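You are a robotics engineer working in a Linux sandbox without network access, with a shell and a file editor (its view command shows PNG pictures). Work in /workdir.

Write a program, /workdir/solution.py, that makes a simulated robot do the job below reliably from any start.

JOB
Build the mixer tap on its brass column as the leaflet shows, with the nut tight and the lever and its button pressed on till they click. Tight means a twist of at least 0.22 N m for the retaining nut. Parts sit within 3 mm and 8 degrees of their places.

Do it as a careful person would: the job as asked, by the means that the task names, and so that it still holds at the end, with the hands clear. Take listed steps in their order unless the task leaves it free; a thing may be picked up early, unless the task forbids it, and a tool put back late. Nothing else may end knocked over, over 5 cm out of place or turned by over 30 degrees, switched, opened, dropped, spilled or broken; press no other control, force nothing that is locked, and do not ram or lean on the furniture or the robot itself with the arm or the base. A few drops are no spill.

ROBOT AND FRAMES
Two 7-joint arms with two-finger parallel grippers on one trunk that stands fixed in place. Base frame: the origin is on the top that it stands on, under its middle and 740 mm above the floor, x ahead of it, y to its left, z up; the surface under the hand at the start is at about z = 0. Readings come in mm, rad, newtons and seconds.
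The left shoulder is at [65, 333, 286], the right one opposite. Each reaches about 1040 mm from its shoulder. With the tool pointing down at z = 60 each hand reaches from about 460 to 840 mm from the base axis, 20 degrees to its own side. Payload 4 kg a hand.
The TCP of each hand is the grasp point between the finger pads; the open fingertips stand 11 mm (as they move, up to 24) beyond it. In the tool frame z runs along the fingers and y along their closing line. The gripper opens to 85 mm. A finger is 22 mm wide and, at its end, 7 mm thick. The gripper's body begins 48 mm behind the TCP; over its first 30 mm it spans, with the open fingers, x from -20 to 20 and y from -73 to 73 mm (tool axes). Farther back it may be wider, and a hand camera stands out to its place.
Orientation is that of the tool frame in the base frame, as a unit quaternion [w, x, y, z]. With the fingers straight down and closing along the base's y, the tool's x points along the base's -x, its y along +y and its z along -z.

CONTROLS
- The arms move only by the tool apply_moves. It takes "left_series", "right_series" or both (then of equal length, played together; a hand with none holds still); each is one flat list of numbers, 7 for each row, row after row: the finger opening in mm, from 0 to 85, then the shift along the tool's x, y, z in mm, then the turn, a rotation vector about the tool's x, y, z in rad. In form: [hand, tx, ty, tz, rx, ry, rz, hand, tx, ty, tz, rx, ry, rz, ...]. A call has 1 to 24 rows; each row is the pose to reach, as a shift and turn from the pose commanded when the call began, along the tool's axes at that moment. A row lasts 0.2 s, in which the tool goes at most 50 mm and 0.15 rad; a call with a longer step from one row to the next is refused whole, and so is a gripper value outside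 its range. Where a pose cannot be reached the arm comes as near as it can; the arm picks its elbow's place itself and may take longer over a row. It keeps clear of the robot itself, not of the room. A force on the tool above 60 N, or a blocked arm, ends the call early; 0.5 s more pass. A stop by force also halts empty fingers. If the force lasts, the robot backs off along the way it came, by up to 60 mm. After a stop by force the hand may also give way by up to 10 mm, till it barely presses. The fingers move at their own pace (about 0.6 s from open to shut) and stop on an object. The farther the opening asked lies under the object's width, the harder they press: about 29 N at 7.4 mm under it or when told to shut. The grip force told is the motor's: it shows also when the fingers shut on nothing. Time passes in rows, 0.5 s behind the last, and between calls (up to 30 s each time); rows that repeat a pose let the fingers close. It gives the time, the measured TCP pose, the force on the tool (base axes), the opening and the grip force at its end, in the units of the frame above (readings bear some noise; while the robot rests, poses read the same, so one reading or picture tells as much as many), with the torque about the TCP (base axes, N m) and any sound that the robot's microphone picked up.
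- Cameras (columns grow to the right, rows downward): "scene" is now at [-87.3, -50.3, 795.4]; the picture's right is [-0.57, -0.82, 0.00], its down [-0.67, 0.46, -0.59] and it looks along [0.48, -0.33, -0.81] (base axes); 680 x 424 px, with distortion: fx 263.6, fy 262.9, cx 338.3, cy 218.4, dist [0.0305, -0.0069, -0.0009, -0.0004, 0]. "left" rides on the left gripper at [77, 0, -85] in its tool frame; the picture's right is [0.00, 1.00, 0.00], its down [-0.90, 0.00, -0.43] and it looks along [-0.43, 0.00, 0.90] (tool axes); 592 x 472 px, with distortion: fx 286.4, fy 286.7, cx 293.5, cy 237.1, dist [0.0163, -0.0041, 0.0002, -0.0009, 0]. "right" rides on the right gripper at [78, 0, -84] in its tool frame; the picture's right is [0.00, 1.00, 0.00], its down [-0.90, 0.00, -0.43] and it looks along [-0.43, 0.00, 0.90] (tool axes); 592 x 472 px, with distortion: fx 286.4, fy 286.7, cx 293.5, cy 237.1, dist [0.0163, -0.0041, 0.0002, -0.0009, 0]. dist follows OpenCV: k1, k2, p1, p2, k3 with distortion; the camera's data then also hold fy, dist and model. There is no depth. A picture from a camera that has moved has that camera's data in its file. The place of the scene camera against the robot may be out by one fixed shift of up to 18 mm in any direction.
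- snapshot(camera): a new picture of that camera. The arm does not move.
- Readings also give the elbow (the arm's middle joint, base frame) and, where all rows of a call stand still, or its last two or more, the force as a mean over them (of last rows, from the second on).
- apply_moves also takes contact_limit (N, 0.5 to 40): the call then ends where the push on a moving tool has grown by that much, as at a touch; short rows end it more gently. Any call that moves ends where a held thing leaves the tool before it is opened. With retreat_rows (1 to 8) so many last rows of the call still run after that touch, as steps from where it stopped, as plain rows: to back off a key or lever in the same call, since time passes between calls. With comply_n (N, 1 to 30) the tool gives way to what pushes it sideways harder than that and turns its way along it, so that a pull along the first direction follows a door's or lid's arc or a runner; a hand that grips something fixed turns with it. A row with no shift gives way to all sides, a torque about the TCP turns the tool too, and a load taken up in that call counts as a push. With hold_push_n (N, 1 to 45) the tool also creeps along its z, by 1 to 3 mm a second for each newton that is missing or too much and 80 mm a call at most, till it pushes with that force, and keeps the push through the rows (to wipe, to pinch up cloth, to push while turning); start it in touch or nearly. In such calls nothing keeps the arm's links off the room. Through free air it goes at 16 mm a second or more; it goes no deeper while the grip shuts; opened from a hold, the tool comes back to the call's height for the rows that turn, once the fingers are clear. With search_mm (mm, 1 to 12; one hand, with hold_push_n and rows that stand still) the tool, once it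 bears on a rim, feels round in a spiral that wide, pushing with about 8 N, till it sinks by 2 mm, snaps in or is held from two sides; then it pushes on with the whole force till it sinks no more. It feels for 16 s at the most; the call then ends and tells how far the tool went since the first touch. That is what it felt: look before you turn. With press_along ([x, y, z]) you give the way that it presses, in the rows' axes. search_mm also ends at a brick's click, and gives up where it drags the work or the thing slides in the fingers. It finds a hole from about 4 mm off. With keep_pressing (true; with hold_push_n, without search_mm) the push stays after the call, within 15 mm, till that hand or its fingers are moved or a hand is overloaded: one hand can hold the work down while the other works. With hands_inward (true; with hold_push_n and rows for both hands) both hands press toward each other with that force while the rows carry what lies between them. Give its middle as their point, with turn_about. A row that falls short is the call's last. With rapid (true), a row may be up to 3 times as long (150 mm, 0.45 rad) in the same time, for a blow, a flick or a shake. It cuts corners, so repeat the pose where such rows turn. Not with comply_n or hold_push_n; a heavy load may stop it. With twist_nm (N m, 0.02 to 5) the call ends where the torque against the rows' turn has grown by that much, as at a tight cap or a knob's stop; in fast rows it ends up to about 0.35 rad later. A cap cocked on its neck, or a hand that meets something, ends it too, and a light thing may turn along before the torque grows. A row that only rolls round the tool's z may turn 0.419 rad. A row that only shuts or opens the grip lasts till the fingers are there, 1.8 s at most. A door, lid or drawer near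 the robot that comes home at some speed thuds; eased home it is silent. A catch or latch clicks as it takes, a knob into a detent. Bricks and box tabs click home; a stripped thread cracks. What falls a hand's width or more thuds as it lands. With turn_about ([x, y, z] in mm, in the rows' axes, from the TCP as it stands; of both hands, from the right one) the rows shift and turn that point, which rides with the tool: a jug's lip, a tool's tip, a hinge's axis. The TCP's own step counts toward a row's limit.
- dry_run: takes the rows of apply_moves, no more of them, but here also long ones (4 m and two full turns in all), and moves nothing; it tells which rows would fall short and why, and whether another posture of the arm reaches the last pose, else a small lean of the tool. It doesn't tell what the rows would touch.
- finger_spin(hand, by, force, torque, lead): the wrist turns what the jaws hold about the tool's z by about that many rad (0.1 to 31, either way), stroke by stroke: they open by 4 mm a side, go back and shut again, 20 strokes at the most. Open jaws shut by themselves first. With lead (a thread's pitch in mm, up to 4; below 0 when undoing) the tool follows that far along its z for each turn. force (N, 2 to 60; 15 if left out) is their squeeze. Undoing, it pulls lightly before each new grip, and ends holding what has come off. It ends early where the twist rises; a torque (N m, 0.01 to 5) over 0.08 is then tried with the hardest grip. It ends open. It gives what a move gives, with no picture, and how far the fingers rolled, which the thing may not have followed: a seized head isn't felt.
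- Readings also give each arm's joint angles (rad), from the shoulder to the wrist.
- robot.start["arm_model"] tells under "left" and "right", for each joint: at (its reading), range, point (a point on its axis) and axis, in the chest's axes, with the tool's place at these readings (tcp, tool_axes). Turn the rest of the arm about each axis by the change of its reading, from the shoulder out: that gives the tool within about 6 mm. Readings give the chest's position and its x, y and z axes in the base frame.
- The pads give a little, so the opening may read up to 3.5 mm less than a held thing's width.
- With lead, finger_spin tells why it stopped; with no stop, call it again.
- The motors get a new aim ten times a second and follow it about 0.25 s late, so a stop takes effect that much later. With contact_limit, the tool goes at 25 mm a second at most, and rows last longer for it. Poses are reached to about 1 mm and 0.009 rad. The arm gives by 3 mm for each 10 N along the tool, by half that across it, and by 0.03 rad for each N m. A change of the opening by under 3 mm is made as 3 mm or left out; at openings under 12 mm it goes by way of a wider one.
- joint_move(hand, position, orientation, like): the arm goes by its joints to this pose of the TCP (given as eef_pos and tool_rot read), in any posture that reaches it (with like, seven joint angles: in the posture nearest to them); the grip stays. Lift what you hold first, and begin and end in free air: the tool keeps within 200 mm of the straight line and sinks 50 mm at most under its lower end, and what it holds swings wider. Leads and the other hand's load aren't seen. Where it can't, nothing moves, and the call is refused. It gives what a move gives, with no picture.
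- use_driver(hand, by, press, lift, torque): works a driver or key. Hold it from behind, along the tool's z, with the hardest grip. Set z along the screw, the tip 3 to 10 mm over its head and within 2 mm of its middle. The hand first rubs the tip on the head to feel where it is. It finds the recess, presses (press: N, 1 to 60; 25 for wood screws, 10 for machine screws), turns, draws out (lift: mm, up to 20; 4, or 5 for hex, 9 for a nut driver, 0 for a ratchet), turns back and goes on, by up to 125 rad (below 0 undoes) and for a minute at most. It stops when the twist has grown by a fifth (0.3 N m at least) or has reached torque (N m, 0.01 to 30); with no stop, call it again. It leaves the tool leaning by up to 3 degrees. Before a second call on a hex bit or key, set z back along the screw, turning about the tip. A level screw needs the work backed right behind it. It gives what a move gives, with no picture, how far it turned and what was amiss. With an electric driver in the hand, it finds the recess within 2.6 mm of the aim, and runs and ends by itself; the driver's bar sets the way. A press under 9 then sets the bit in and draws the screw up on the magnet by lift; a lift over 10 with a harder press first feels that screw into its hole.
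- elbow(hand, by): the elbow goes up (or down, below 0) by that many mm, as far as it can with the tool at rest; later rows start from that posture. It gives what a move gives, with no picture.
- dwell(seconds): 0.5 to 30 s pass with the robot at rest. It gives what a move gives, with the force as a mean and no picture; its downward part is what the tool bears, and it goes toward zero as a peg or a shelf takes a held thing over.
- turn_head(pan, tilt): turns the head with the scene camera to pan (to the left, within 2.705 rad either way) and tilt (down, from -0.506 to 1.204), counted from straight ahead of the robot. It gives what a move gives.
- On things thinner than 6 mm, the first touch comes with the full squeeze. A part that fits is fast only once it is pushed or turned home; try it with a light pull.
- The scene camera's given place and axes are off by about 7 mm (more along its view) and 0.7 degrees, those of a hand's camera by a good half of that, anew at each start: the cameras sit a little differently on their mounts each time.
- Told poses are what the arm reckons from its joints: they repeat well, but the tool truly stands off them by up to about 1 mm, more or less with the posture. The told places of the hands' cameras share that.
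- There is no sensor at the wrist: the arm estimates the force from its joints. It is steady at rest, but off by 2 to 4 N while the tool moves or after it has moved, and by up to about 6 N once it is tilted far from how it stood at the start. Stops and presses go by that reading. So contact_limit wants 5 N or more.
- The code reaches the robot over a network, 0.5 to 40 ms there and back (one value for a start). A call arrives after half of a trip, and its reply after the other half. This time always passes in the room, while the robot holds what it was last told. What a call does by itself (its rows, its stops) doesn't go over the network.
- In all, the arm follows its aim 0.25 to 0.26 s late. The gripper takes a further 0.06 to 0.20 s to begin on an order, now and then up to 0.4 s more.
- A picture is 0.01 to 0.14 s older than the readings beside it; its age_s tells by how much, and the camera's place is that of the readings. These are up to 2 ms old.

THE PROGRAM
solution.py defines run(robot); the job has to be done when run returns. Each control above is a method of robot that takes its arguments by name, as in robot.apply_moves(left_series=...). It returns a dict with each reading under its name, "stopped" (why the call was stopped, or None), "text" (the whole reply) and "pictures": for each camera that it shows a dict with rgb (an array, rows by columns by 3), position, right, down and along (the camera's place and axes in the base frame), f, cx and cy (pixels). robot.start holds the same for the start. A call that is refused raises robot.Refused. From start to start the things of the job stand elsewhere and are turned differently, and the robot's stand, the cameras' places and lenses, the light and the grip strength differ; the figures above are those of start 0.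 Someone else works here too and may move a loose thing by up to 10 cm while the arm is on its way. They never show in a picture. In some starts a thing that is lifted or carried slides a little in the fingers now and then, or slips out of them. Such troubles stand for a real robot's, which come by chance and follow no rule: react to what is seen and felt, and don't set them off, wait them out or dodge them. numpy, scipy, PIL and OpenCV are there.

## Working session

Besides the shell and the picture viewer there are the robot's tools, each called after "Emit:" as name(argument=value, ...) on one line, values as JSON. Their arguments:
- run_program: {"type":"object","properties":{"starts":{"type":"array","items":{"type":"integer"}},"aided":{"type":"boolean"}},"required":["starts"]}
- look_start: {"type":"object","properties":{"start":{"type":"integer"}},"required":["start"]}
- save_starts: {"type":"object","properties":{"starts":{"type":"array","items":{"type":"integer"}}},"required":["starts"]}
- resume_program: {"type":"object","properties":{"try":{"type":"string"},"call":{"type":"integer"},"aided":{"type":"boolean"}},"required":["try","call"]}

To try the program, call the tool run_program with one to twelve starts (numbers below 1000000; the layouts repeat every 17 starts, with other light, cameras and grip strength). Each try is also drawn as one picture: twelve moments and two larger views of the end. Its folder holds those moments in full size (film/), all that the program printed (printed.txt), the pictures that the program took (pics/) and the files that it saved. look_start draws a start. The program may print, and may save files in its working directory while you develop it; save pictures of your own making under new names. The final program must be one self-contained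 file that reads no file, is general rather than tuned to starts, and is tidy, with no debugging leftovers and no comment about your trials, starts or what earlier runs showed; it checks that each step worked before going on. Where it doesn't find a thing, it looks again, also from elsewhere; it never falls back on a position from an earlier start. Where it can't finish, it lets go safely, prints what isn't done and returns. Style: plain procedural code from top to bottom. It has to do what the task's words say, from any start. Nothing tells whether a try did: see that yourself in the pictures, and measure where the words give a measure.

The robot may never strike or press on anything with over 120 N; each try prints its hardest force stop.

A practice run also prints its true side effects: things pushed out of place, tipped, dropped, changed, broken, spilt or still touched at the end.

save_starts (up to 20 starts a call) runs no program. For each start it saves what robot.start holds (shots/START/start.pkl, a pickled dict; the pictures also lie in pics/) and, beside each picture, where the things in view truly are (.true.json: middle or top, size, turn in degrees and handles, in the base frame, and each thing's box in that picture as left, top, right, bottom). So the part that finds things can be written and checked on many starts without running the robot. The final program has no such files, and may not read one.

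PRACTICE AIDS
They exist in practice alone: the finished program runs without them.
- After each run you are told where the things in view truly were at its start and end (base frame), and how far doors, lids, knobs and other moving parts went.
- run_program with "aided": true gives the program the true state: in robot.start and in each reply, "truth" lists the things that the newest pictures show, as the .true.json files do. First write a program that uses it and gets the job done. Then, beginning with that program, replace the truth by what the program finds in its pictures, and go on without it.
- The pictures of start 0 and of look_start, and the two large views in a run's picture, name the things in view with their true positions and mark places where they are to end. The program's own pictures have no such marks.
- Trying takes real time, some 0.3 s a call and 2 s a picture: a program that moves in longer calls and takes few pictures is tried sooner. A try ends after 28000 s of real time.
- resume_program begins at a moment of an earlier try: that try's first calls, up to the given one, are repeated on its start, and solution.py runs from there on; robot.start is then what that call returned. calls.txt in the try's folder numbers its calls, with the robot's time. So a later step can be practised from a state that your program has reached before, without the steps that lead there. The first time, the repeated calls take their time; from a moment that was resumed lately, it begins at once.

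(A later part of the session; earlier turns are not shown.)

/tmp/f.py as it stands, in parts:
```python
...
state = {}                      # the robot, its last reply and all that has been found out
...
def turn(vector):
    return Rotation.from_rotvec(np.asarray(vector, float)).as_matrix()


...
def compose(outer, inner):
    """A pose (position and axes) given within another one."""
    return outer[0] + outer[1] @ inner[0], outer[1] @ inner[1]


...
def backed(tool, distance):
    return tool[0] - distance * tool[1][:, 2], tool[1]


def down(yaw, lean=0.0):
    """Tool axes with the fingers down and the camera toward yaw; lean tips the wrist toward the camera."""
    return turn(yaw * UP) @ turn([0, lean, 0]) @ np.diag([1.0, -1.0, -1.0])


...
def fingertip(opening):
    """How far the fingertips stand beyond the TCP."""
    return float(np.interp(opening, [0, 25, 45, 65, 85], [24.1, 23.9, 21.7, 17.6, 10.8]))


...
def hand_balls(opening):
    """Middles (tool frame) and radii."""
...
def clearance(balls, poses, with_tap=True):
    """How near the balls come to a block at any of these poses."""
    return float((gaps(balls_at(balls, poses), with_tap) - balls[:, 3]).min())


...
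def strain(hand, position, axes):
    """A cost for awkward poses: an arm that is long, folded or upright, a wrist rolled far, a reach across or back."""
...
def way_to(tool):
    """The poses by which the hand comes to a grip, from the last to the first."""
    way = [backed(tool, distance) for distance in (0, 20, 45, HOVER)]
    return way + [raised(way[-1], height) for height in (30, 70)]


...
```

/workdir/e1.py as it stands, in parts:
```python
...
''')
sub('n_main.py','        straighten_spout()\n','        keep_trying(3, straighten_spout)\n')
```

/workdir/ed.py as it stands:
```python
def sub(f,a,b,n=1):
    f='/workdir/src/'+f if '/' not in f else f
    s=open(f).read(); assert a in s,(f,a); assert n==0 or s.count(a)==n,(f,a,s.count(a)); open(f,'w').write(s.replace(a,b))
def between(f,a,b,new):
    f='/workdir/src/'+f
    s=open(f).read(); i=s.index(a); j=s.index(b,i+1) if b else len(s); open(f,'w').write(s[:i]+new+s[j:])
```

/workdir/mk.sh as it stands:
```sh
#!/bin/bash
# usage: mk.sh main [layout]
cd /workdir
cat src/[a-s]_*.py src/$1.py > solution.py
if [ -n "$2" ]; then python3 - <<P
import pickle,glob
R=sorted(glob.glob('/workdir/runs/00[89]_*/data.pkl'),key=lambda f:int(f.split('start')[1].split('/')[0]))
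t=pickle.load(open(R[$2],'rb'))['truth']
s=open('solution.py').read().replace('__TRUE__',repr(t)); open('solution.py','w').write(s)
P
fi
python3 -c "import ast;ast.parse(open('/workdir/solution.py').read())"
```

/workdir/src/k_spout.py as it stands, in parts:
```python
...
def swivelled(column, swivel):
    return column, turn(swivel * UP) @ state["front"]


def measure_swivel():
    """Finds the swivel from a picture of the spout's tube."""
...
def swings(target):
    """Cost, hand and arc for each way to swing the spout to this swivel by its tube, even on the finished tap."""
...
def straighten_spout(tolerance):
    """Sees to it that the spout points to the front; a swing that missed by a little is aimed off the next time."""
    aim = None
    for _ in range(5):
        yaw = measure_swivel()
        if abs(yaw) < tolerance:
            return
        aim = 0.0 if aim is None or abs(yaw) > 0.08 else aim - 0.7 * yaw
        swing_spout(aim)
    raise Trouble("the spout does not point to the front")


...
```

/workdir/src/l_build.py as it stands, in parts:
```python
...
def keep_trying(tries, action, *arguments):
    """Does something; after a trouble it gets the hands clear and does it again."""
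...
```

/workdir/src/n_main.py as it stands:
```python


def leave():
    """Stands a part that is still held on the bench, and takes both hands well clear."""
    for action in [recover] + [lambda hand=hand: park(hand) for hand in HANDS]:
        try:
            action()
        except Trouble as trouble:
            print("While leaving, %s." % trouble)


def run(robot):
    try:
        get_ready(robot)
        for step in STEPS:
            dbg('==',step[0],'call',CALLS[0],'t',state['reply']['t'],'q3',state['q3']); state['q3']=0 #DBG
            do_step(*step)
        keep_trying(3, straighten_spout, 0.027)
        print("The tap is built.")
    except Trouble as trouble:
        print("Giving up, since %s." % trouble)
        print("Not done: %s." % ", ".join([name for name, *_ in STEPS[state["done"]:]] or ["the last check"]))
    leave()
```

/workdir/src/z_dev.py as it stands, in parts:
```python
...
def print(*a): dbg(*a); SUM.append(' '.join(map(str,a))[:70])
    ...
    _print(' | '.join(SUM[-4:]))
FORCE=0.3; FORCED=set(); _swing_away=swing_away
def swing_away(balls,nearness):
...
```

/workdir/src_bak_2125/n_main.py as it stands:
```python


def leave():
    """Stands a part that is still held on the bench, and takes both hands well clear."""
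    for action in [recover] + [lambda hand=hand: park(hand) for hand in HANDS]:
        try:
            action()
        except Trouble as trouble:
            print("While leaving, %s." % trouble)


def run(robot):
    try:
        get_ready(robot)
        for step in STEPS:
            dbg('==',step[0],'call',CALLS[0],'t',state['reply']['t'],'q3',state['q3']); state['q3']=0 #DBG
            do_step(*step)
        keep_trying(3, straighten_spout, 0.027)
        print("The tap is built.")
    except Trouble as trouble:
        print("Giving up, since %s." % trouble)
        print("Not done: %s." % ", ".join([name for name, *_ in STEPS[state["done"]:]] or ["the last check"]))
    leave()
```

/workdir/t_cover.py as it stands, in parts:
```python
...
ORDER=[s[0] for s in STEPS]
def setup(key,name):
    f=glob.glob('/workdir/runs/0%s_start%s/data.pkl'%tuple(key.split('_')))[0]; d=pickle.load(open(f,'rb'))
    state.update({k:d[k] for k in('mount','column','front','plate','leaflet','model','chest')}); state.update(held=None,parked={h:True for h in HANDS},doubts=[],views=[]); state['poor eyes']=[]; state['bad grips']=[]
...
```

```bash
cd /workdir; export OMP_NUM_THREADS=1; cat > t_sw2.py <<'E'
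__name__='x'
exec(open('t_cover.py').read())
for key in '41_2006,41_1006,43_3014,43_3018'.split(','):
    setup(key,None); out=[]
    state['built']=ORDER[:3]; state['top']=98
    for s in (-0.7,-0.5,-0.4,-0.3,-0.2,-0.1):
        state['swivel']=s; b=swings(0.0)
        out.append('%.1f:%d(%.1f)'%(s,len(b),min([o[0] for o in b],default=99)))
    print(key,np.round(state['plate'][:2]),*out)
# why infeasible
setup('43_3014',None); state.update(built=['spout','lever'],top=175); balls=hand_balls(50)
for ang in (-0.3,-0.6,-1.2):
  state['swivel']=ang; print('ang',ang)
  for side in (0,np.pi):
    for lean in (-0.5,0,0.5):
        row=[]
        for roll in np.arange(-0.8,0.81,0.4):
            grip=backed((np.array([130, 0, 95]), turn([roll, 0, 0]) @ down(side, lean)), fingertip(21) - 11)
            way=way_to(compose(swivelled(state['column']['right'],ang),grip))
            row.append('%5.1f/%5.1f'%(min(strain('right',*way[0]),99),clearance(balls,way,True)))
        print(round(side,1),lean,*row)
E
python t_sw2.py
```

```text
41_2006 [ 385. -385.] -0.7:0(99.0) -0.5:0(99.0) -0.4:0(99.0) -0.3:2(5.7) -0.2:4(4.5) -0.1:8(4.0)
41_1006 [ 385. -485.] -0.7:2(2.6) -0.5:9(2.6) -0.4:11(2.6) -0.3:15(2.6) -0.2:20(2.4) -0.1:20(2.2)
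43_3014 [ 384. -435.] -0.7:0(99.0) -0.5:2(6.0) -0.4:4(4.7) -0.3:6(4.1) -0.2:10(3.3) -0.1:14(3.0)
43_3018 [ 385. -535.] -0.7:7(1.5) -0.5:14(1.5) -0.4:19(1.5) -0.3:21(1.5) -0.2:25(1.5) -0.1:25(1.5)
ang -0.3
0 -0.5   0.3/-17.0   1.7/-18.7   3.8/-12.8   1.8/-15.5   0.3/  8.9
0 0   0.3/  8.0   2.1/ 10.4  99.0/ 13.1   2.3/ 10.4   0.4/  8.0
0 0.5  99.0/  6.9  99.0/ -9.6  99.0/-15.5  99.0/-13.8  99.0/  6.9
3.1 -0.5  99.0/  6.9  99.0/ 10.0  99.0/ -8.6  99.0/ 10.0  99.0/  6.9
3.1 0   0.1/  8.0   0.6/ 10.4  99.0/ 13.1   0.7/ 10.4   0.1/  8.0
3.1 0.5   0.1/-20.8   0.1/-34.7   0.0/-27.7   0.1/-34.7   0.1/-16.3
ang -0.6
0 -0.5   1.1/-25.1   2.8/-24.4   2.7/-14.5   0.8/ 10.4   0.3/  8.9
0 0  99.0/  8.0  99.0/ 10.4  99.0/ 13.1   0.3/ 10.4   0.3/  8.0
0 0.5  99.0/-29.7  99.0/-29.8  99.0/  8.2  99.0/ 10.0   0.3/  6.9
3.1 -0.5  99.0/ -3.9  99.0/-29.8  99.0/ 13.2  99.0/ 10.0   0.2/  6.9
3.1 0  99.0/  3.6  99.0/  3.6  99.0/ 13.1   0.1/ 10.4   0.2/  8.0
3.1 0.5   0.1/-25.1   0.0/-34.7   0.0/-27.0   0.1/-34.7   0.2/-17.7
ang -1.2
0 -0.5  99.0/-19.2   2.3/  6.7   0.4/  9.6   0.3/ 11.6   0.3/  8.9
0 0  99.0/ -9.8  99.0/ 10.4   0.3/ 13.1   0.3/ 10.4   0.3/  8.0
0 0.5  99.0/-14.4  99.0/ 10.0   0.2/ 13.2   0.2/ 10.0   0.3/  6.9
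3.1 -0.5  99.0/-14.4  99.0/ 10.0   0.3/ 13.2   0.2/ 10.0   0.2/  6.9
3.1 0  99.0/ -9.8  99.0/  7.2   0.2/ 13.1   0.2/ 10.4   0.2/  8.0
3.1 0.5  99.0/-29.9   0.1/-34.7   0.1/-28.8   0.2/-34.7   0.2/-21.1
```

```bash
cd /workdir; export OMP_NUM_THREADS=1; sed -i 's/^FORCE=0.3;/FORCE=0;/' src/z_dev.py; python mkfinal.py /workdir/solution.py; cp solution.py final_056.py; rm -rf src_bak_2230; cp -r src src_bak_2230; grep -n "dbg\|DBG\|truth\|tag(\|PROBE" solution.py | head; python -c "import solution"
```

```text
unused ['run'] twice []
unused local in_reach {None}
2181 lines; long: []
```

Emit:
run_program(starts=[7100,7101,7102,7103,7104,7105,7106,7107,7108,7109,7110,7111])

```text
start 7100: the program ran to its end; ended at 1161 s after 597 calls; force stops 0; side effects: none; picture: runs/056_start7100/film.png
truly, at the start (base frame, mm): foot ring middle [40.0, 201.0, 6.0], turned 50.0 degrees; glide ring middle [223.0, 342.0, 4.0], turned -113.0 degrees; swivel spout middle [256.0, 472.0, 28.0], turned 119.0 degrees; glide ring middle [106.0, 5.0, 4.0], turned 67.0 degrees; mixer cartridge middle [284.0, 222.0, 35.0], turned 72.0 degrees; cover dome middle [298.0, -397.0, 22.0], turned -87.0 degrees; retaining nut middle [275.0, 13.0, 15.0], turned 58.0 degrees; tap lever middle [401.0, -132.0, 17.0], turned 151.0 degrees; cover button middle [309.0, -195.0, 8.0], turned 25.0 degrees; spout rest middle [395.0, 337.0, 23.0], turned 0.0 degrees; leaflet middle [599.0, 145.0, 133.0], turned -86.0 degrees; filter cartridge middle [285.0, 635.0, 48.0], turned 25.0 degrees; filter cartridge middle [355.0, 705.0, 48.0], turned 50.0 degrees
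truly, at the end (base frame, mm): foot ring middle [385.0, 65.0, 26.0], turned 30.0 degrees; swivel spout middle [311.0, 64.0, 78.0], turned -89.0 degrees; glide ring middle [386.0, 65.0, 36.0], turned 23.0 degrees; limiter ring middle [385.0, 65.0, 126.0], turned -54.0 degrees; cover dome middle [384.0, 65.0, 112.0], turned -20.0 degrees; tap lever middle [348.0, 65.0, 153.0], turned -89.0 degrees; cover button middle [385.0, 65.0, 166.0], turned 47.0 degrees; spout rest middle [395.0, 337.0, 23.0], turned 0.0 degrees; leaflet middle [599.0, 145.0, 133.0], turned -86.0 degrees; filter cartridge middle [285.0, 635.0, 48.0], turned 25.0 degrees
Trying again, since that ring is not the foot ring.
Trying again, since that ring is not the foot ring.
The tap is built.

start 7101: the program ran to its end; ended at 823 s after 426 calls; force stops 0; side effects: none; picture: runs/056_start7101/film.png
truly, at the start (base frame, mm): foot ring middle [256.0, 257.0, 6.0], turned -140.0 degrees; glide ring middle [215.0, 409.0, 4.0], turned 38.0 degrees; swivel spout middle [237.0, 33.0, 28.0], turned -51.0 degrees; glide ring middle [176.0, -172.0, 4.0], turned 1.0 degrees; mixer cartridge middle [423.0, -273.0, 35.0], turned -109.0 degrees; limiter ring middle [145.0, 199.0, 5.0], turned 63.0 degrees; cover dome middle [378.0, -183.0, 22.0], turned 155.0 degrees; retaining nut middle [309.0, -475.0, 15.0], turned -6.0 degrees; tap lever middle [315.0, -301.0, 17.0], turned 29.0 degrees; cover button middle [142.0, -256.0, 8.0], turned -163.0 degrees; leaflet middle [608.0, -64.0, 133.0], turned -88.0 degrees; spout rest middle [395.0, 238.0, 23.0], turned 0.0 degrees
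truly, at the end (base frame, mm): foot ring middle [385.0, -35.0, 26.0], turned -179.0 degrees; glide ring middle [385.0, -35.0, 36.0], turned 15.0 degrees; swivel spout middle [311.0, -33.0, 78.0], turned -91.0 degrees; glide ring middle [385.0, -34.0, 87.0], turned 0.0 degrees; limiter ring middle [385.0, -34.0, 126.0], turned 153.0 degrees; cover dome middle [385.0, -36.0, 112.0], turned 133.0 degrees; tap lever middle [348.0, -36.0, 153.0], turned -88.0 degrees; cover button middle [385.0, -34.0, 166.0], turned 130.0 degrees; spout rest middle [395.0, 238.0, 23.0], turned 0.0 degrees; filter cartridge middle [285.0, 535.0, 48.0], turned 25.0 degrees; filter cartridge middle [355.0, 605.0, 48.0], turned 50.0 degrees; leaflet middle [608.0, -64.0, 133.0], turned -88.0 degrees; filter cartridge middle [255.0, 625.0, 48.0], turned 0.0 degrees
The tap is built.

start 7102: the program ran to its end; ended at 671 s after 353 calls; force stops 0; side effects: none; picture: runs/056_start7102/film.png
truly, at the start (base frame, mm): foot ring middle [239.0, -397.0, 6.0], turned -170.0 degrees; glide ring middle [280.0, 29.0, 4.0], turned 129.0 degrees; swivel spout middle [235.0, -156.0, 28.0], turned -87.0 degrees; glide ring middle [265.0, -487.0, 4.0], turned -180.0 degrees; mixer cartridge middle [309.0, -303.0, 35.0], turned -43.0 degrees; limiter ring middle [240.0, -269.0, 5.0], turned 11.0 degrees; cover dome middle [449.0, -644.0, 22.0], turned 122.0 degrees; retaining nut middle [180.0, -614.0, 15.0], turned -126.0 degrees; tap lever middle [481.0, -417.0, 17.0], turned -3.0 degrees; cover button middle [275.0, -584.0, 8.0], turned 53.0 degrees; spout rest middle [395.0, -162.0, 23.0], turned 0.0 degrees; filter cartridge middle [285.0, 135.0, 48.0], turned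 25.0 degrees; leaflet middle [628.0, -430.0, 133.0], turned -89.0 degrees; filter cartridge middle [355.0, 205.0, 48.0], turned 50.0 degrees; filter cartridge middle [255.0, 225.0, 48.0], turned 0.0 degrees
truly, at the end (base frame, mm): foot ring middle [385.0, -435.0, 26.0], turned -129.0 degrees; glide ring middle [385.0, -435.0, 87.0], turned -28.0 degrees; swivel spout middle [311.0, -434.0, 78.0], turned -90.0 degrees; glide ring middle [386.0, -435.0, 36.0], turned -157.0 degrees; mixer cartridge middle [383.0, -435.0, 117.0], turned -90.0 degrees; cover dome middle [384.0, -435.0, 112.0], turned 145.0 degrees; tap lever middle [348.0, -436.0, 153.0], turned -89.0 degrees; cover button middle [385.0, -435.0, 166.0], turned 76.0 degrees; filter housing middle [395.0, 397.0, 93.0], turned -90.0 degrees; stained cartridge middle [395.0, 397.0, 82.0], turned -10.0 degrees; filter housing middle [395.0, 492.0, 93.0], turned -90.0 degrees; stained cartridge middle [395.0, 492.0, 82.0], turned -10.0 degrees; filter cartridge middle [355.0, 205.0, 48.0], turned 50.0 degrees; filter cartridge middle [255.0, 225.0, 48.0], turned 0.0 degrees; filter base middle [395.0, 465.0, 85.0], turned -90.0 degrees; leaflet middle [628.0, -430.0, 133.0], turned -89.0 degrees
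The tap is built.

start 7103: the program ran to its end; ended at 807 s after 413 calls; force stops 0; side effects: none; picture: runs/056_start7103/film.png
truly, at the start (base frame, mm): foot ring middle [154.0, -558.0, 6.0], turned -124.0 degrees; glide ring middle [161.0, -251.0, 4.0], turned 88.0 degrees; swivel spout middle [330.0, -172.0, 32.0], turned 32.0 degrees; mixer cartridge middle [321.0, -427.0, 35.0], turned 99.0 degrees; limiter ring middle [236.0, -524.0, 5.0], turned -4.0 degrees; cover dome middle [189.0, -732.0, 22.0], turned 156.0 degrees; retaining nut middle [304.0, -776.0, 15.0], turned 7.0 degrees; tap lever middle [445.0, -780.0, 17.0], turned 3.0 degrees; cover button middle [300.0, -695.0, 8.0], turned 60.0 degrees; filter cartridge middle [355.0, 105.0, 48.0], turned 50.0 degrees; filter cartridge middle [285.0, 35.0, 48.0], turned 25.0 degrees; filter cartridge middle [255.0, 125.0, 48.0], turned 0.0 degrees; filter housing middle [395.0, 297.0, 93.0], turned -90.0 degrees; stained cartridge middle [395.0, 297.0, 82.0], turned -10.0 degrees
truly, at the end (base frame, mm): foot ring middle [386.0, -535.0, 26.0], turned -102.0 degrees; glide ring middle [386.0, -535.0, 36.0], turned 22.0 degrees; swivel spout middle [312.0, -534.0, 78.0], turned -91.0 degrees; glide ring middle [386.0, -535.0, 87.0], turned -41.0 degrees; mixer cartridge middle [383.0, -535.0, 117.0], turned -90.0 degrees; cover dome middle [385.0, -535.0, 112.0], turned -159.0 degrees; tap lever middle [348.0, -535.0, 153.0], turned -90.0 degrees; cover button middle [385.0, -535.0, 166.0], turned 82.0 degrees; filter housing middle [395.0, 297.0, 93.0], turned -90.0 degrees; filter housing middle [395.0, 392.0, 93.0], turned -90.0 degrees; stained cartridge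 middle [395.0, 297.0, 82.0], turned -10.0 degrees; stained cartridge middle [395.0, 392.0, 82.0], turned -10.0 degrees; filter base middle [395.0, 365.0, 85.0], turned -90.0 degrees; spout rest middle [377.0, -276.0, 23.0], turned -27.0 degrees; filter cartridge middle [355.0, 105.0, 48.0], turned 50.0 degrees; filter cartridge middle [255.0, 125.0, 48.0], turned 0.0 degrees
The tap is built.

start 7104: the program ran to its end; ended at 779 s after 407 calls; force stops 0; side effects: none; picture: runs/056_start7104/film.png
truly, at the start (base frame, mm): foot ring middle [214.0, -435.0, 6.0], turned -168.0 degrees; glide ring middle [140.0, -175.0, 4.0], turned -19.0 degrees; swivel spout middle [358.0, 13.0, 28.0], turned -1.0 degrees; glide ring middle [222.0, -593.0, 4.0], turned 35.0 degrees; mixer cartridge middle [221.0, -704.0, 35.0], turned 121.0 degrees; limiter ring middle [263.0, -221.0, 5.0], turned -86.0 degrees; cover dome middle [419.0, -604.0, 22.0], turned 12.0 degrees; retaining nut middle [336.0, -548.0, 15.0], turned 160.0 degrees; tap lever middle [287.0, -334.0, 17.0], turned 106.0 degrees; cover button middle [319.0, -801.0, 8.0], turned 44.0 degrees; spout rest middle [417.0, -100.0, 23.0], turned 10.0 degrees; filter cartridge middle [285.0, 185.0, 48.0], turned 25.0 degrees; filter cartridge middle [355.0, 255.0, 48.0], turned 50.0 degrees
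truly, at the end (base frame, mm): foot ring middle [385.0, -385.0, 26.0], turned -102.0 degrees; glide ring middle [385.0, -385.0, 87.0], turned -64.0 degrees; swivel spout middle [311.0, -386.0, 78.0], turned -89.0 degrees; glide ring middle [385.0, -386.0, 36.0], turned 80.0 degrees; cover dome middle [385.0, -386.0, 112.0], turned 35.0 degrees; tap lever middle [348.0, -385.0, 153.0], turned -90.0 degrees; cover button middle [384.0, -385.0, 166.0], turned 87.0 degrees; filter housing middle [395.0, 447.0, 93.0], turned -90.0 degrees; stained cartridge middle [395.0, 447.0, 82.0], turned -10.0 degrees; filter cartridge middle [355.0, 255.0, 48.0], turned 50.0 degrees; filter housing middle [395.0, 542.0, 93.0], turned -90.0 degrees; filter cartridge middle [255.0, 275.0, 48.0], turned 0.0 degrees; stained cartridge middle [395.0, 542.0, 82.0], turned -10.0 degrees; filter cartridge middle [285.0, 185.0, 48.0], turned 25.0 degrees; leaflet middle [615.0, -430.0, 133.0], turned -91.0 degrees; filter base middle [395.0, 515.0, 85.0], turned -90.0 degrees
Trying again, since that ring is not the foot ring.
The tap is built.

start 7105: the program ran to its end; ended at 847 s after 444 calls; force stops 0; side effects: none; picture: runs/056_start7105/film.png
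truly, at the start (base frame, mm): foot ring middle [192.0, 22.0, 6.0], turned -68.0 degrees; glide ring middle [283.0, 143.0, 4.0], turned 138.0 degrees; swivel spout middle [271.0, 356.0, 28.0], turned 36.0 degrees; glide ring middle [209.0, -134.0, 4.0], turned -163.0 degrees; mixer cartridge middle [184.0, -416.0, 35.0], turned -22.0 degrees; limiter ring middle [108.0, 224.0, 5.0], turned 101.0 degrees; cover dome middle [181.0, -254.0, 22.0], turned 172.0 degrees; retaining nut middle [359.0, -276.0, 15.0], turned 85.0 degrees; tap lever middle [409.0, -388.0, 17.0], turned -128.0 degrees; cover button middle [291.0, -171.0, 8.0], turned -61.0 degrees; leaflet middle [623.0, -39.0, 133.0], turned -90.0 degrees; spout rest middle [395.0, 238.0, 23.0], turned 0.0 degrees
truly, at the end (base frame, mm): foot ring middle [385.0, -35.0, 26.0], turned -90.0 degrees; glide ring middle [386.0, -35.0, 87.0], turned 93.0 degrees; swivel spout middle [311.0, -36.0, 78.0], turned -90.0 degrees; glide ring middle [386.0, -35.0, 36.0], turned 172.0 degrees; cover dome middle [385.0, -34.0, 112.0], turned -120.0 degrees; tap lever middle [348.0, -35.0, 153.0], turned -90.0 degrees; cover button middle [385.0, -35.0, 166.0], turned -61.0 degrees; spout rest middle [395.0, 238.0, 23.0], turned 0.0 degrees; filter cartridge middle [285.0, 535.0, 48.0], turned 25.0 degrees; filter cartridge middle [355.0, 605.0, 48.0], turned 50.0 degrees; filter cartridge middle [255.0, 625.0, 48.0], turned 0.0 degrees; leaflet middle [623.0, -39.0, 133.0], turned -90.0 degrees
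Trying again, since that ring is not the foot ring.
Trying again, since the fingers did not close on the glide ring as they should.
The tap is built.

start 7106: the program ran to its end; ended at 963 s after 489 calls; force stops 0; side effects: none; picture: runs/056_start7106/film.png
truly, at the start (base frame, mm): foot ring middle [283.0, -115.0, 6.0], turned 139.0 degrees; glide ring middle [156.0, -399.0, 4.0], turned -130.0 degrees; swivel spout middle [353.0, -198.0, 25.0], turned 74.0 degrees; glide ring middle [253.0, -441.0, 4.0], turned -71.0 degrees; mixer cartridge middle [533.0, -773.0, 35.0], turned 7.0 degrees; limiter ring middle [493.0, -98.0, 5.0], turned 160.0 degrees; cover dome middle [291.0, -746.0, 22.0], turned -31.0 degrees; retaining nut middle [325.0, -609.0, 15.0], turned 25.0 degrees; tap lever middle [282.0, -306.0, 17.0], turned -179.0 degrees; cover button middle [386.0, -538.0, 8.0], turned 96.0 degrees; spout rest middle [382.0, -153.0, 23.0], turned 4.0 degrees; filter cartridge middle [285.0, 185.0, 48.0], turned 25.0 degrees; filter cartridge middle [355.0, 255.0, 48.0], turned 50.0 degrees
truly, at the end (base frame, mm): foot ring middle [385.0, -385.0, 26.0], turned 1.0 degrees; glide ring middle [385.0, -385.0, 36.0], turned -61.0 degrees; swivel spout middle [311.0, -383.0, 78.0], turned -92.0 degrees; glide ring middle [385.0, -385.0, 87.0], turned 48.0 degrees; limiter ring middle [385.0, -385.0, 126.0], turned 115.0 degrees; cover dome middle [385.0, -385.0, 112.0], turned 14.0 degrees; tap lever middle [348.0, -385.0, 153.0], turned -90.0 degrees; cover button middle [385.0, -385.0, 166.0], turned 141.0 degrees; filter housing middle [395.0, 447.0, 93.0], turned -90.0 degrees; stained cartridge middle [395.0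, 447.0, 82.0], turned -10.0 degrees; filter cartridge middle [355.0, 255.0, 48.0], turned 50.0 degrees; filter housing middle [395.0, 542.0, 93.0], turned -90.0 degrees; filter cartridge middle [255.0, 275.0, 48.0], turned 0.0 degrees; stained cartridge middle [395.0, 542.0, 82.0], turned -10.0 degrees; filter cartridge middle [285.0, 185.0, 48.0], turned 25.0 degrees; leaflet middle [619.0, -385.0, 133.0], turned -90.0 degrees
The tap is built.

start 7107: the program ran to its end; ended at 845 s after 442 calls; force stops 0; side effects: none; picture: runs/056_start7107/film.png
truly, at the start (base frame, mm): foot ring middle [173.0, 206.0, 6.0], turned -77.0 degrees; glide ring middle [183.0, 355.0, 4.0], turned 84.0 degrees; swivel spout middle [163.0, 144.0, 28.0], turned 63.0 degrees; glide ring middle [374.0, -121.0, 4.0], turned -27.0 degrees; mixer cartridge middle [255.0, -192.0, 35.0], turned 142.0 degrees; limiter ring middle [-25.0, 363.0, 5.0], turned -24.0 degrees; cover dome middle [137.0, 20.0, 22.0], turned -13.0 degrees; retaining nut middle [258.0, 2.0, 15.0], turned 153.0 degrees; tap lever middle [215.0, -97.0, 17.0], turned -110.0 degrees; cover button middle [393.0, 4.0, 8.0], turned 38.0 degrees; leaflet middle [562.0, 103.0, 133.0], turned -92.0 degrees; spout rest middle [345.0, 388.0, 23.0], turned 0.0 degrees
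truly, at the end (base frame, mm): foot ring middle [335.0, 115.0, 26.0], turned -102.0 degrees; glide ring middle [335.0, 115.0, 87.0], turned -6.0 degrees; swivel spout middle [261.0, 114.0, 78.0], turned -89.0 degrees; glide ring middle [336.0, 115.0, 36.0], turned 42.0 degrees; cover dome middle [335.0, 115.0, 112.0], turned 78.0 degrees; tap lever middle [299.0, 115.0, 153.0], turned -90.0 degrees; cover button middle [336.0, 115.0, 166.0], turned -7.0 degrees; spout rest middle [345.0, 388.0, 23.0], turned 0.0 degrees; leaflet middle [562.0, 103.0, 133.0], turned -92.0 degrees
Trying again, since that ring is not the foot ring.
Trying again, since that ring is not the foot ring.
Trying again, since the fingers did not close on the limiter ring as they should.
The tap is built.

start 7108: the program ran to its end; ended at 1329 s after 703 calls; force stops 0; side effects: none; picture: runs/056_start7108/film.png
truly, at the start (base frame, mm): foot ring middle [175.0, -144.0, 6.0], turned 112.0 degrees; glide ring middle [150.0, 23.0, 4.0], turned -18.0 degrees; swivel spout middle [308.0, 195.0, 28.0], turned 128.0 degrees; mixer cartridge middle [263.0, -313.0, 35.0], turned -83.0 degrees; limiter ring middle [472.0, 109.0, 5.0], turned 159.0 degrees; cover dome middle [429.0, -305.0, 22.0], turned -177.0 degrees; retaining nut middle [342.0, -320.0, 15.0], turned 29.0 degrees; tap lever middle [450.0, -425.0, 17.0], turned -47.0 degrees; cover button middle [248.0, -480.0, 8.0], turned -28.0 degrees; leaflet middle [624.0, -113.0, 133.0], turned -90.0 degrees; spout rest middle [315.0, 172.0, 23.0], turned 3.0 degrees
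truly, at the end (base frame, mm): foot ring middle [385.0, -135.0, 26.0], turned 89.0 degrees; glide ring middle [384.0, -135.0, 87.0], turned -88.0 degrees; swivel spout middle [311.0, -135.0, 78.0], turned -90.0 degrees; glide ring middle [385.0, -135.0, 36.0], turned -23.0 degrees; limiter ring middle [385.0, -134.0, 126.0], turned 159.0 degrees; cover dome middle [384.0, -135.0, 112.0], turned -157.0 degrees; tap lever middle [348.0, -135.0, 153.0], turned -89.0 degrees; cover button middle [385.0, -135.0, 166.0], turned 39.0 degrees; filter cartridge middle [285.0, 435.0, 48.0], turned 25.0 degrees; filter cartridge middle [355.0, 505.0, 48.0], turned 50.0 degrees; spout rest middle [327.0, 170.0, 23.0], turned 2.0 degrees; filter cartridge middle [255.0, 525.0, 48.0], turned 0.0 degrees; leaflet middle [624.0, -113.0, 133.0], turned -90.0 degrees; filter housing middle [395.0, 697.0, 93.0], turned -90.0 degrees; stained cartridge middle [395.0, 697.0, 82.0], turned -10.0 degrees
Trying again, since that ring is not the foot ring.
Trying again, since that ring is not the foot ring.
Trying again, since the spout does not go on.
Trying again, since the left arm was stopped on its way: stopped in row 1 (left hand): the held thing left the tool; the commanded pose is now the measured one.
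Trying again, since the right arm was stopped on its way: stopped in row 6 (right hand): the held thing left the tool; the commanded pose is now the measured one.
The tap is built.

start 7109: the program ran to its end; ended at 812 s after 432 calls; force stops 0; side effects: none; picture: runs/056_start7109/film.png
truly, at the start (base frame, mm): foot ring middle [265.0, -87.0, 6.0], turned 16.0 degrees; glide ring middle [157.0, -336.0, 4.0], turned -108.0 degrees; swivel spout middle [426.0, -245.0, 32.0], turned -160.0 degrees; glide ring middle [225.0, -769.0, 4.0], turned -4.0 degrees; mixer cartridge middle [320.0, -630.0, 35.0], turned -37.0 degrees; limiter ring middle [262.0, -179.0, 5.0], turned 146.0 degrees; cover dome middle [213.0, -473.0, 22.0], turned -154.0 degrees; retaining nut middle [110.0, -738.0, 15.0], turned -173.0 degrees; tap lever middle [426.0, -729.0, 17.0], turned 42.0 degrees; cover button middle [173.0, -548.0, 8.0], turned -16.0 degrees; filter cartridge middle [355.0, 155.0, 48.0], turned 50.0 degrees; filter cartridge middle [285.0, 85.0, 48.0], turned 25.0 degrees; spout rest middle [410.0, -219.0, 23.0], turned -15.0 degrees; filter cartridge middle [255.0, 175.0, 48.0], turned 0.0 degrees
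truly, at the end (base frame, mm): foot ring middle [385.0, -485.0, 26.0], turned -48.0 degrees; glide ring middle [385.0, -485.0, 87.0], turned -132.0 degrees; swivel spout middle [311.0, -485.0, 78.0], turned -90.0 degrees; glide ring middle [385.0, -485.0, 36.0], turned 41.0 degrees; limiter ring middle [386.0, -485.0, 126.0], turned 78.0 degrees; cover dome middle [386.0, -486.0, 112.0], turned -104.0 degrees; tap lever middle [348.0, -486.0, 153.0], turned -90.0 degrees; cover button middle [385.0, -486.0, 167.0], turned 28.0 degrees; filter housing middle [395.0, 347.0, 93.0], turned -90.0 degrees; filter housing middle [395.0, 442.0, 93.0], turned -90.0 degrees; stained cartridge middle [395.0, 347.0, 82.0], turned -10.0 degrees; stained cartridge middle [395.0, 442.0, 82.0], turned -10.0 degrees; filter base middle [395.0, 415.0, 85.0], turned -90.0 degrees; filter cartridge middle [355.0, 155.0, 48.0], turned 50.0 degrees; spout rest middle [410.0, -219.0, 23.0], turned -15.0 degrees; filter cartridge middle [255.0, 175.0, 48.0], turned 0.0 degrees
Trying again, since that ring is not the foot ring.
Trying again, since that ring is not the foot ring.
Trying again, since the fingers did not close on the foot ring as they should.
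The tap is built.

start 7110: the program ran to its end; ended at 931 s after 486 calls; force stops 0; side effects: none; picture: runs/056_start7110/film.png
truly, at the start (base frame, mm): foot ring middle [225.0, -218.0, 6.0], turned 0.0 degrees; glide ring middle [203.0, 57.0, 4.0], turned 95.0 degrees; swivel spout middle [331.0, 266.0, 36.0], turned -109.0 degrees; glide ring middle [506.0, -309.0, 4.0], turned -163.0 degrees; mixer cartridge middle [205.0, -80.0, 35.0], turned 62.0 degrees; limiter ring middle [163.0, 129.0, 5.0], turned -20.0 degrees; cover dome middle [312.0, -168.0, 22.0], turned 91.0 degrees; retaining nut middle [269.0, -332.0, 15.0], turned 142.0 degrees; tap lever middle [447.0, -195.0, 17.0], turned 2.0 degrees; cover button middle [373.0, -264.0, 8.0], turned -27.0 degrees; leaflet middle [611.0, -11.0, 133.0], turned -87.0 degrees; spout rest middle [400.0, 225.0, 23.0], turned -4.0 degrees
truly, at the end (base frame, mm): foot ring middle [385.0, -35.0, 26.0], turned -44.0 degrees; glide ring middle [386.0, -35.0, 87.0], turned 112.0 degrees; swivel spout middle [311.0, -36.0, 78.0], turned -89.0 degrees; glide ring middle [385.0, -35.0, 36.0], turned 153.0 degrees; limiter ring middle [385.0, -35.0, 126.0], turned -43.0 degrees; cover dome middle [385.0, -35.0, 112.0], turned 90.0 degrees; tap lever middle [348.0, -35.0, 153.0], turned -90.0 degrees; cover button middle [384.0, -35.0, 166.0], turned -5.0 degrees; spout rest middle [400.0, 225.0, 23.0], turned -4.0 degrees; filter cartridge middle [285.0, 535.0, 48.0], turned 25.0 degrees; filter cartridge middle [355.0, 605.0, 48.0], turned 50.0 degrees; filter cartridge middle [255.0, 625.0, 48.0], turned 0.0 degrees
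Trying again, since that ring is not the foot ring.
Trying again, since that ring is not the foot ring.
Trying again, since the fingers did not close on the glide ring as they should.
The tap is built.

start 7111: the program ran to its end; ended at 806 s after 421 calls; force stops 0; side effects: none; picture: runs/056_start7111/film.png
truly, at the start (base frame, mm): foot ring middle [218.0, -336.0, 6.0], turned 83.0 degrees; glide ring middle [371.0, -286.0, 4.0], turned -101.0 degrees; swivel spout middle [410.0, 0.0, 28.0], turned 65.0 degrees; glide ring middle [277.0, -631.0, 4.0], turned -133.0 degrees; mixer cartridge middle [370.0, -653.0, 35.0], turned 37.0 degrees; limiter ring middle [142.0, -203.0, 5.0], turned -24.0 degrees; cover dome middle [267.0, -444.0, 22.0], turned -18.0 degrees; retaining nut middle [327.0, -795.0, 15.0], turned -130.0 degrees; tap lever middle [262.0, -543.0, 17.0], turned -100.0 degrees; cover button middle [421.0, -548.0, 8.0], turned -85.0 degrees; spout rest middle [425.0, -119.0, 23.0], turned -6.0 degrees; filter cartridge middle [285.0, 135.0, 48.0], turned 25.0 degrees
truly, at the end (base frame, mm): foot ring middle [385.0, -435.0, 26.0], turned 59.0 degrees; glide ring middle [385.0, -435.0, 36.0], turned -169.0 degrees; swivel spout middle [311.0, -434.0, 78.0], turned -91.0 degrees; cover dome middle [384.0, -434.0, 112.0], turned 4.0 degrees; tap lever middle [348.0, -434.0, 153.0], turned -91.0 degrees; cover button middle [385.0, -435.0, 166.0], turned -17.0 degrees; filter housing middle [395.0, 397.0, 93.0], turned -90.0 degrees; stained cartridge middle [395.0, 397.0, 82.0], turned -10.0 degrees; filter housing middle [395.0, 492.0, 93.0], turned -90.0 degrees; stained cartridge middle [395.0, 492.0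, 82.0], turned -10.0 degrees; filter cartridge middle [355.0, 205.0, 48.0], turned 50.0 degrees; leaflet middle [604.0, -389.0, 133.0], turned -92.0 degrees; filter cartridge middle [255.0, 225.0, 48.0], turned 0.0 degrees; filter housing middle [395.0, 587.0, 93.0], turned -90.0 degrees; filter base middle [395.0, 465.0, 85.0], turned -90.0 degrees; stained cartridge middle [395.0, 587.0, 82.0], turned -10.0 degrees
Trying again, since that ring is not the foot ring.
Trying again, since that ring is not the foot ring.
The tap is built.
```

View /workdir/runs/056_start7108/film.png

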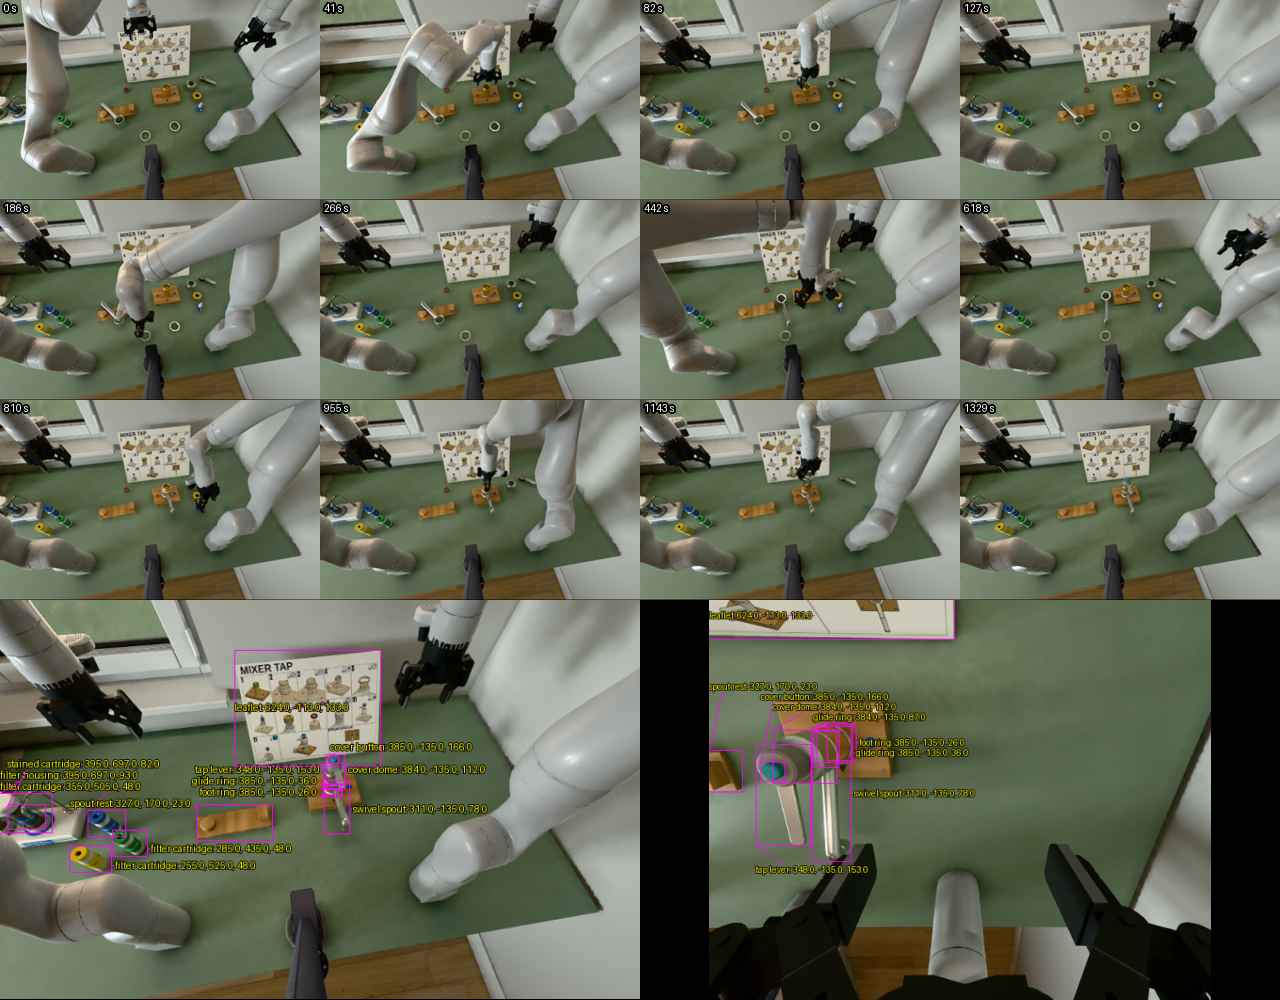

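```bash
cd /workdir; ls runs/056_start7108 runs/056_start7108/pics | head -30; cat runs/056_start7108/printed.txt; head -5 runs/056_start7108/calls.txt; grep -n -i "stop\|left the" runs/056_start7108/calls.txt | cut -c1-200 | head -40
```

```text
runs/056_start7108:
calls.txt
film
film.png
pics
printed.txt
solution.py

runs/056_start7108/pics:
000_left.json
000_left.png
000_right.json
000_right.png
000_scene.json
000_scene.png
014_left.json
014_left.png
019_left.json
019_left.png
023_left.json
023_left.png
028_left.json
028_left.png
033_left.json
033_left.png
037_left.json
037_left.png
042_left.json
042_left.png
051_right.json
Trying again, since that ring is not the foot ring.
Trying again, since that ring is not the foot ring.
Trying again, since the spout does not go on.
Trying again, since the left arm was stopped on its way: stopped in row 1 (left hand): the held thing left the tool; the commanded pose is now the measured one.
Trying again, since the right arm was stopped on its way: stopped in row 6 (right hand): the held thing left the tool; the commanded pose is now the measured one.
The tap is built.
1 0.5 s dry_run
2 5.0 s apply_moves
3 7.5 s apply_moves
4 7.5 s dry_run
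5 12.0 s apply_moves
```

```bash
cd /workdir; export OMP_NUM_THREADS=1; python - <<'E'
from ed import *
sub('k_spout.py','''    for _ in range(5):
        yaw = measure_swivel()
        if abs(yaw) < tolerance:
''','''    for count in range(5):
        yaw = measure_swivel()
        if abs(yaw) < tolerance + 0.002 * count:
''',1)
sub('n_main.py','keep_trying(3, straighten_spout, 0.027)','keep_trying(3, straighten_spout, 0.019)',1)
E
./mk.sh z_dev
```

```text
(no output)
```

Emit:
run_program(starts=[7108,7106], aided=true)

```text
start 7108: the program ran to its end; ended at 1078 s after 571 calls; force stops 0; side effects: none; picture: runs/057_start7108/film.png
truly, at the start (base frame, mm): foot ring middle [175.0, -144.0, 6.0], turned 112.0 degrees; glide ring middle [150.0, 23.0, 4.0], turned -18.0 degrees; swivel spout middle [308.0, 195.0, 28.0], turned 128.0 degrees; mixer cartridge middle [263.0, -313.0, 35.0], turned -83.0 degrees; limiter ring middle [472.0, 109.0, 5.0], turned 159.0 degrees; cover dome middle [429.0, -305.0, 22.0], turned -177.0 degrees; retaining nut middle [342.0, -320.0, 15.0], turned 29.0 degrees; tap lever middle [450.0, -425.0, 17.0], turned -47.0 degrees; cover button middle [248.0, -480.0, 8.0], turned -28.0 degrees; leaflet middle [624.0, -113.0, 133.0], turned -90.0 degrees; spout rest middle [315.0, 172.0, 23.0], turned 3.0 degrees
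truly, at the end (base frame, mm): foot ring middle [385.0, -135.0, 26.0], turned 90.0 degrees; glide ring middle [384.0, -135.0, 87.0], turned -91.0 degrees; swivel spout middle [311.0, -135.0, 78.0], turned -90.0 degrees; glide ring middle [385.0, -135.0, 36.0], turned -21.0 degrees; mixer cartridge middle [383.0, -135.0, 117.0], turned -91.0 degrees; limiter ring middle [385.0, -135.0, 126.0], turned 180.0 degrees; cover dome middle [384.0, -135.0, 112.0], turned -119.0 degrees; retaining nut middle [385.0, -135.0, 106.0], turned -12.0 degrees; tap lever middle [348.0, -135.0, 153.0], turned -90.0 degrees; cover button middle [385.0, -135.0, 166.0], turned 33.0 degrees; filter cartridge middle [285.0, 435.0, 48.0], turned 25.0 degrees; filter cartridge middle [355.0, 505.0, 48.0], turned 50.0 degrees; spout rest middle [309.0, 179.0, 23.0], turned 3.0 degrees; filter cartridge middle [255.0, 525.0, 48.0], turned 0.0 degrees; leaflet middle [624.0, -113.0, 133.0], turned -90.0 degrees; filter housing middle [395.0, 697.0, 93.0], turned -90.0 degrees
Trying again, since that ring is not the foot ring. | Trying again, since a finger met something beside the spout. | Trying again, since the left arm was stopped on its way: stopped in ro | The tap is built.

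start 7106: the program ran to its end; ended at 819 s after 434 calls; force stops 0; side effects: none; picture: runs/057_start7106/film.png
truly, at the start (base frame, mm): foot ring middle [283.0, -115.0, 6.0], turned 139.0 degrees; glide ring middle [156.0, -399.0, 4.0], turned -130.0 degrees; swivel spout middle [353.0, -198.0, 25.0], turned 74.0 degrees; glide ring middle [253.0, -441.0, 4.0], turned -71.0 degrees; mixer cartridge middle [533.0, -773.0, 35.0], turned 7.0 degrees; limiter ring middle [493.0, -98.0, 5.0], turned 160.0 degrees; cover dome middle [291.0, -746.0, 22.0], turned -31.0 degrees; retaining nut middle [325.0, -609.0, 15.0], turned 25.0 degrees; tap lever middle [282.0, -306.0, 17.0], turned -179.0 degrees; cover button middle [386.0, -538.0, 8.0], turned 96.0 degrees; spout rest middle [382.0, -153.0, 23.0], turned 4.0 degrees; filter cartridge middle [285.0, 185.0, 48.0], turned 25.0 degrees; filter cartridge middle [355.0, 255.0, 48.0], turned 50.0 degrees
truly, at the end (base frame, mm): foot ring middle [385.0, -385.0, 26.0], turned 1.0 degrees; glide ring middle [385.0, -385.0, 87.0], turned -61.0 degrees; swivel spout middle [311.0, -386.0, 78.0], turned -90.0 degrees; glide ring middle [385.0, -385.0, 36.0], turned -7.0 degrees; limiter ring middle [386.0, -385.0, 126.0], turned 137.0 degrees; cover dome middle [386.0, -385.0, 112.0], turned 14.0 degrees; tap lever middle [349.0, -385.0, 153.0], turned -90.0 degrees; cover button middle [386.0, -385.0, 166.0], turned 118.0 degrees; filter housing middle [395.0, 447.0, 93.0], turned -90.0 degrees; stained cartridge middle [395.0, 447.0, 82.0], turned -10.0 degrees; filter cartridge middle [355.0, 255.0, 48.0], turned 50.0 degrees; filter housing middle [395.0, 542.0, 93.0], turned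 -90.0 degrees; filter cartridge middle [255.0, 275.0, 48.0], turned 0.0 degrees; stained cartridge middle [395.0, 542.0, 82.0], turned -10.0 degrees; filter cartridge middle [285.0, 185.0, 48.0], turned 25.0 degrees; leaflet middle [619.0, -385.0, 133.0], turned -90.0 degrees
The tap is built.
```

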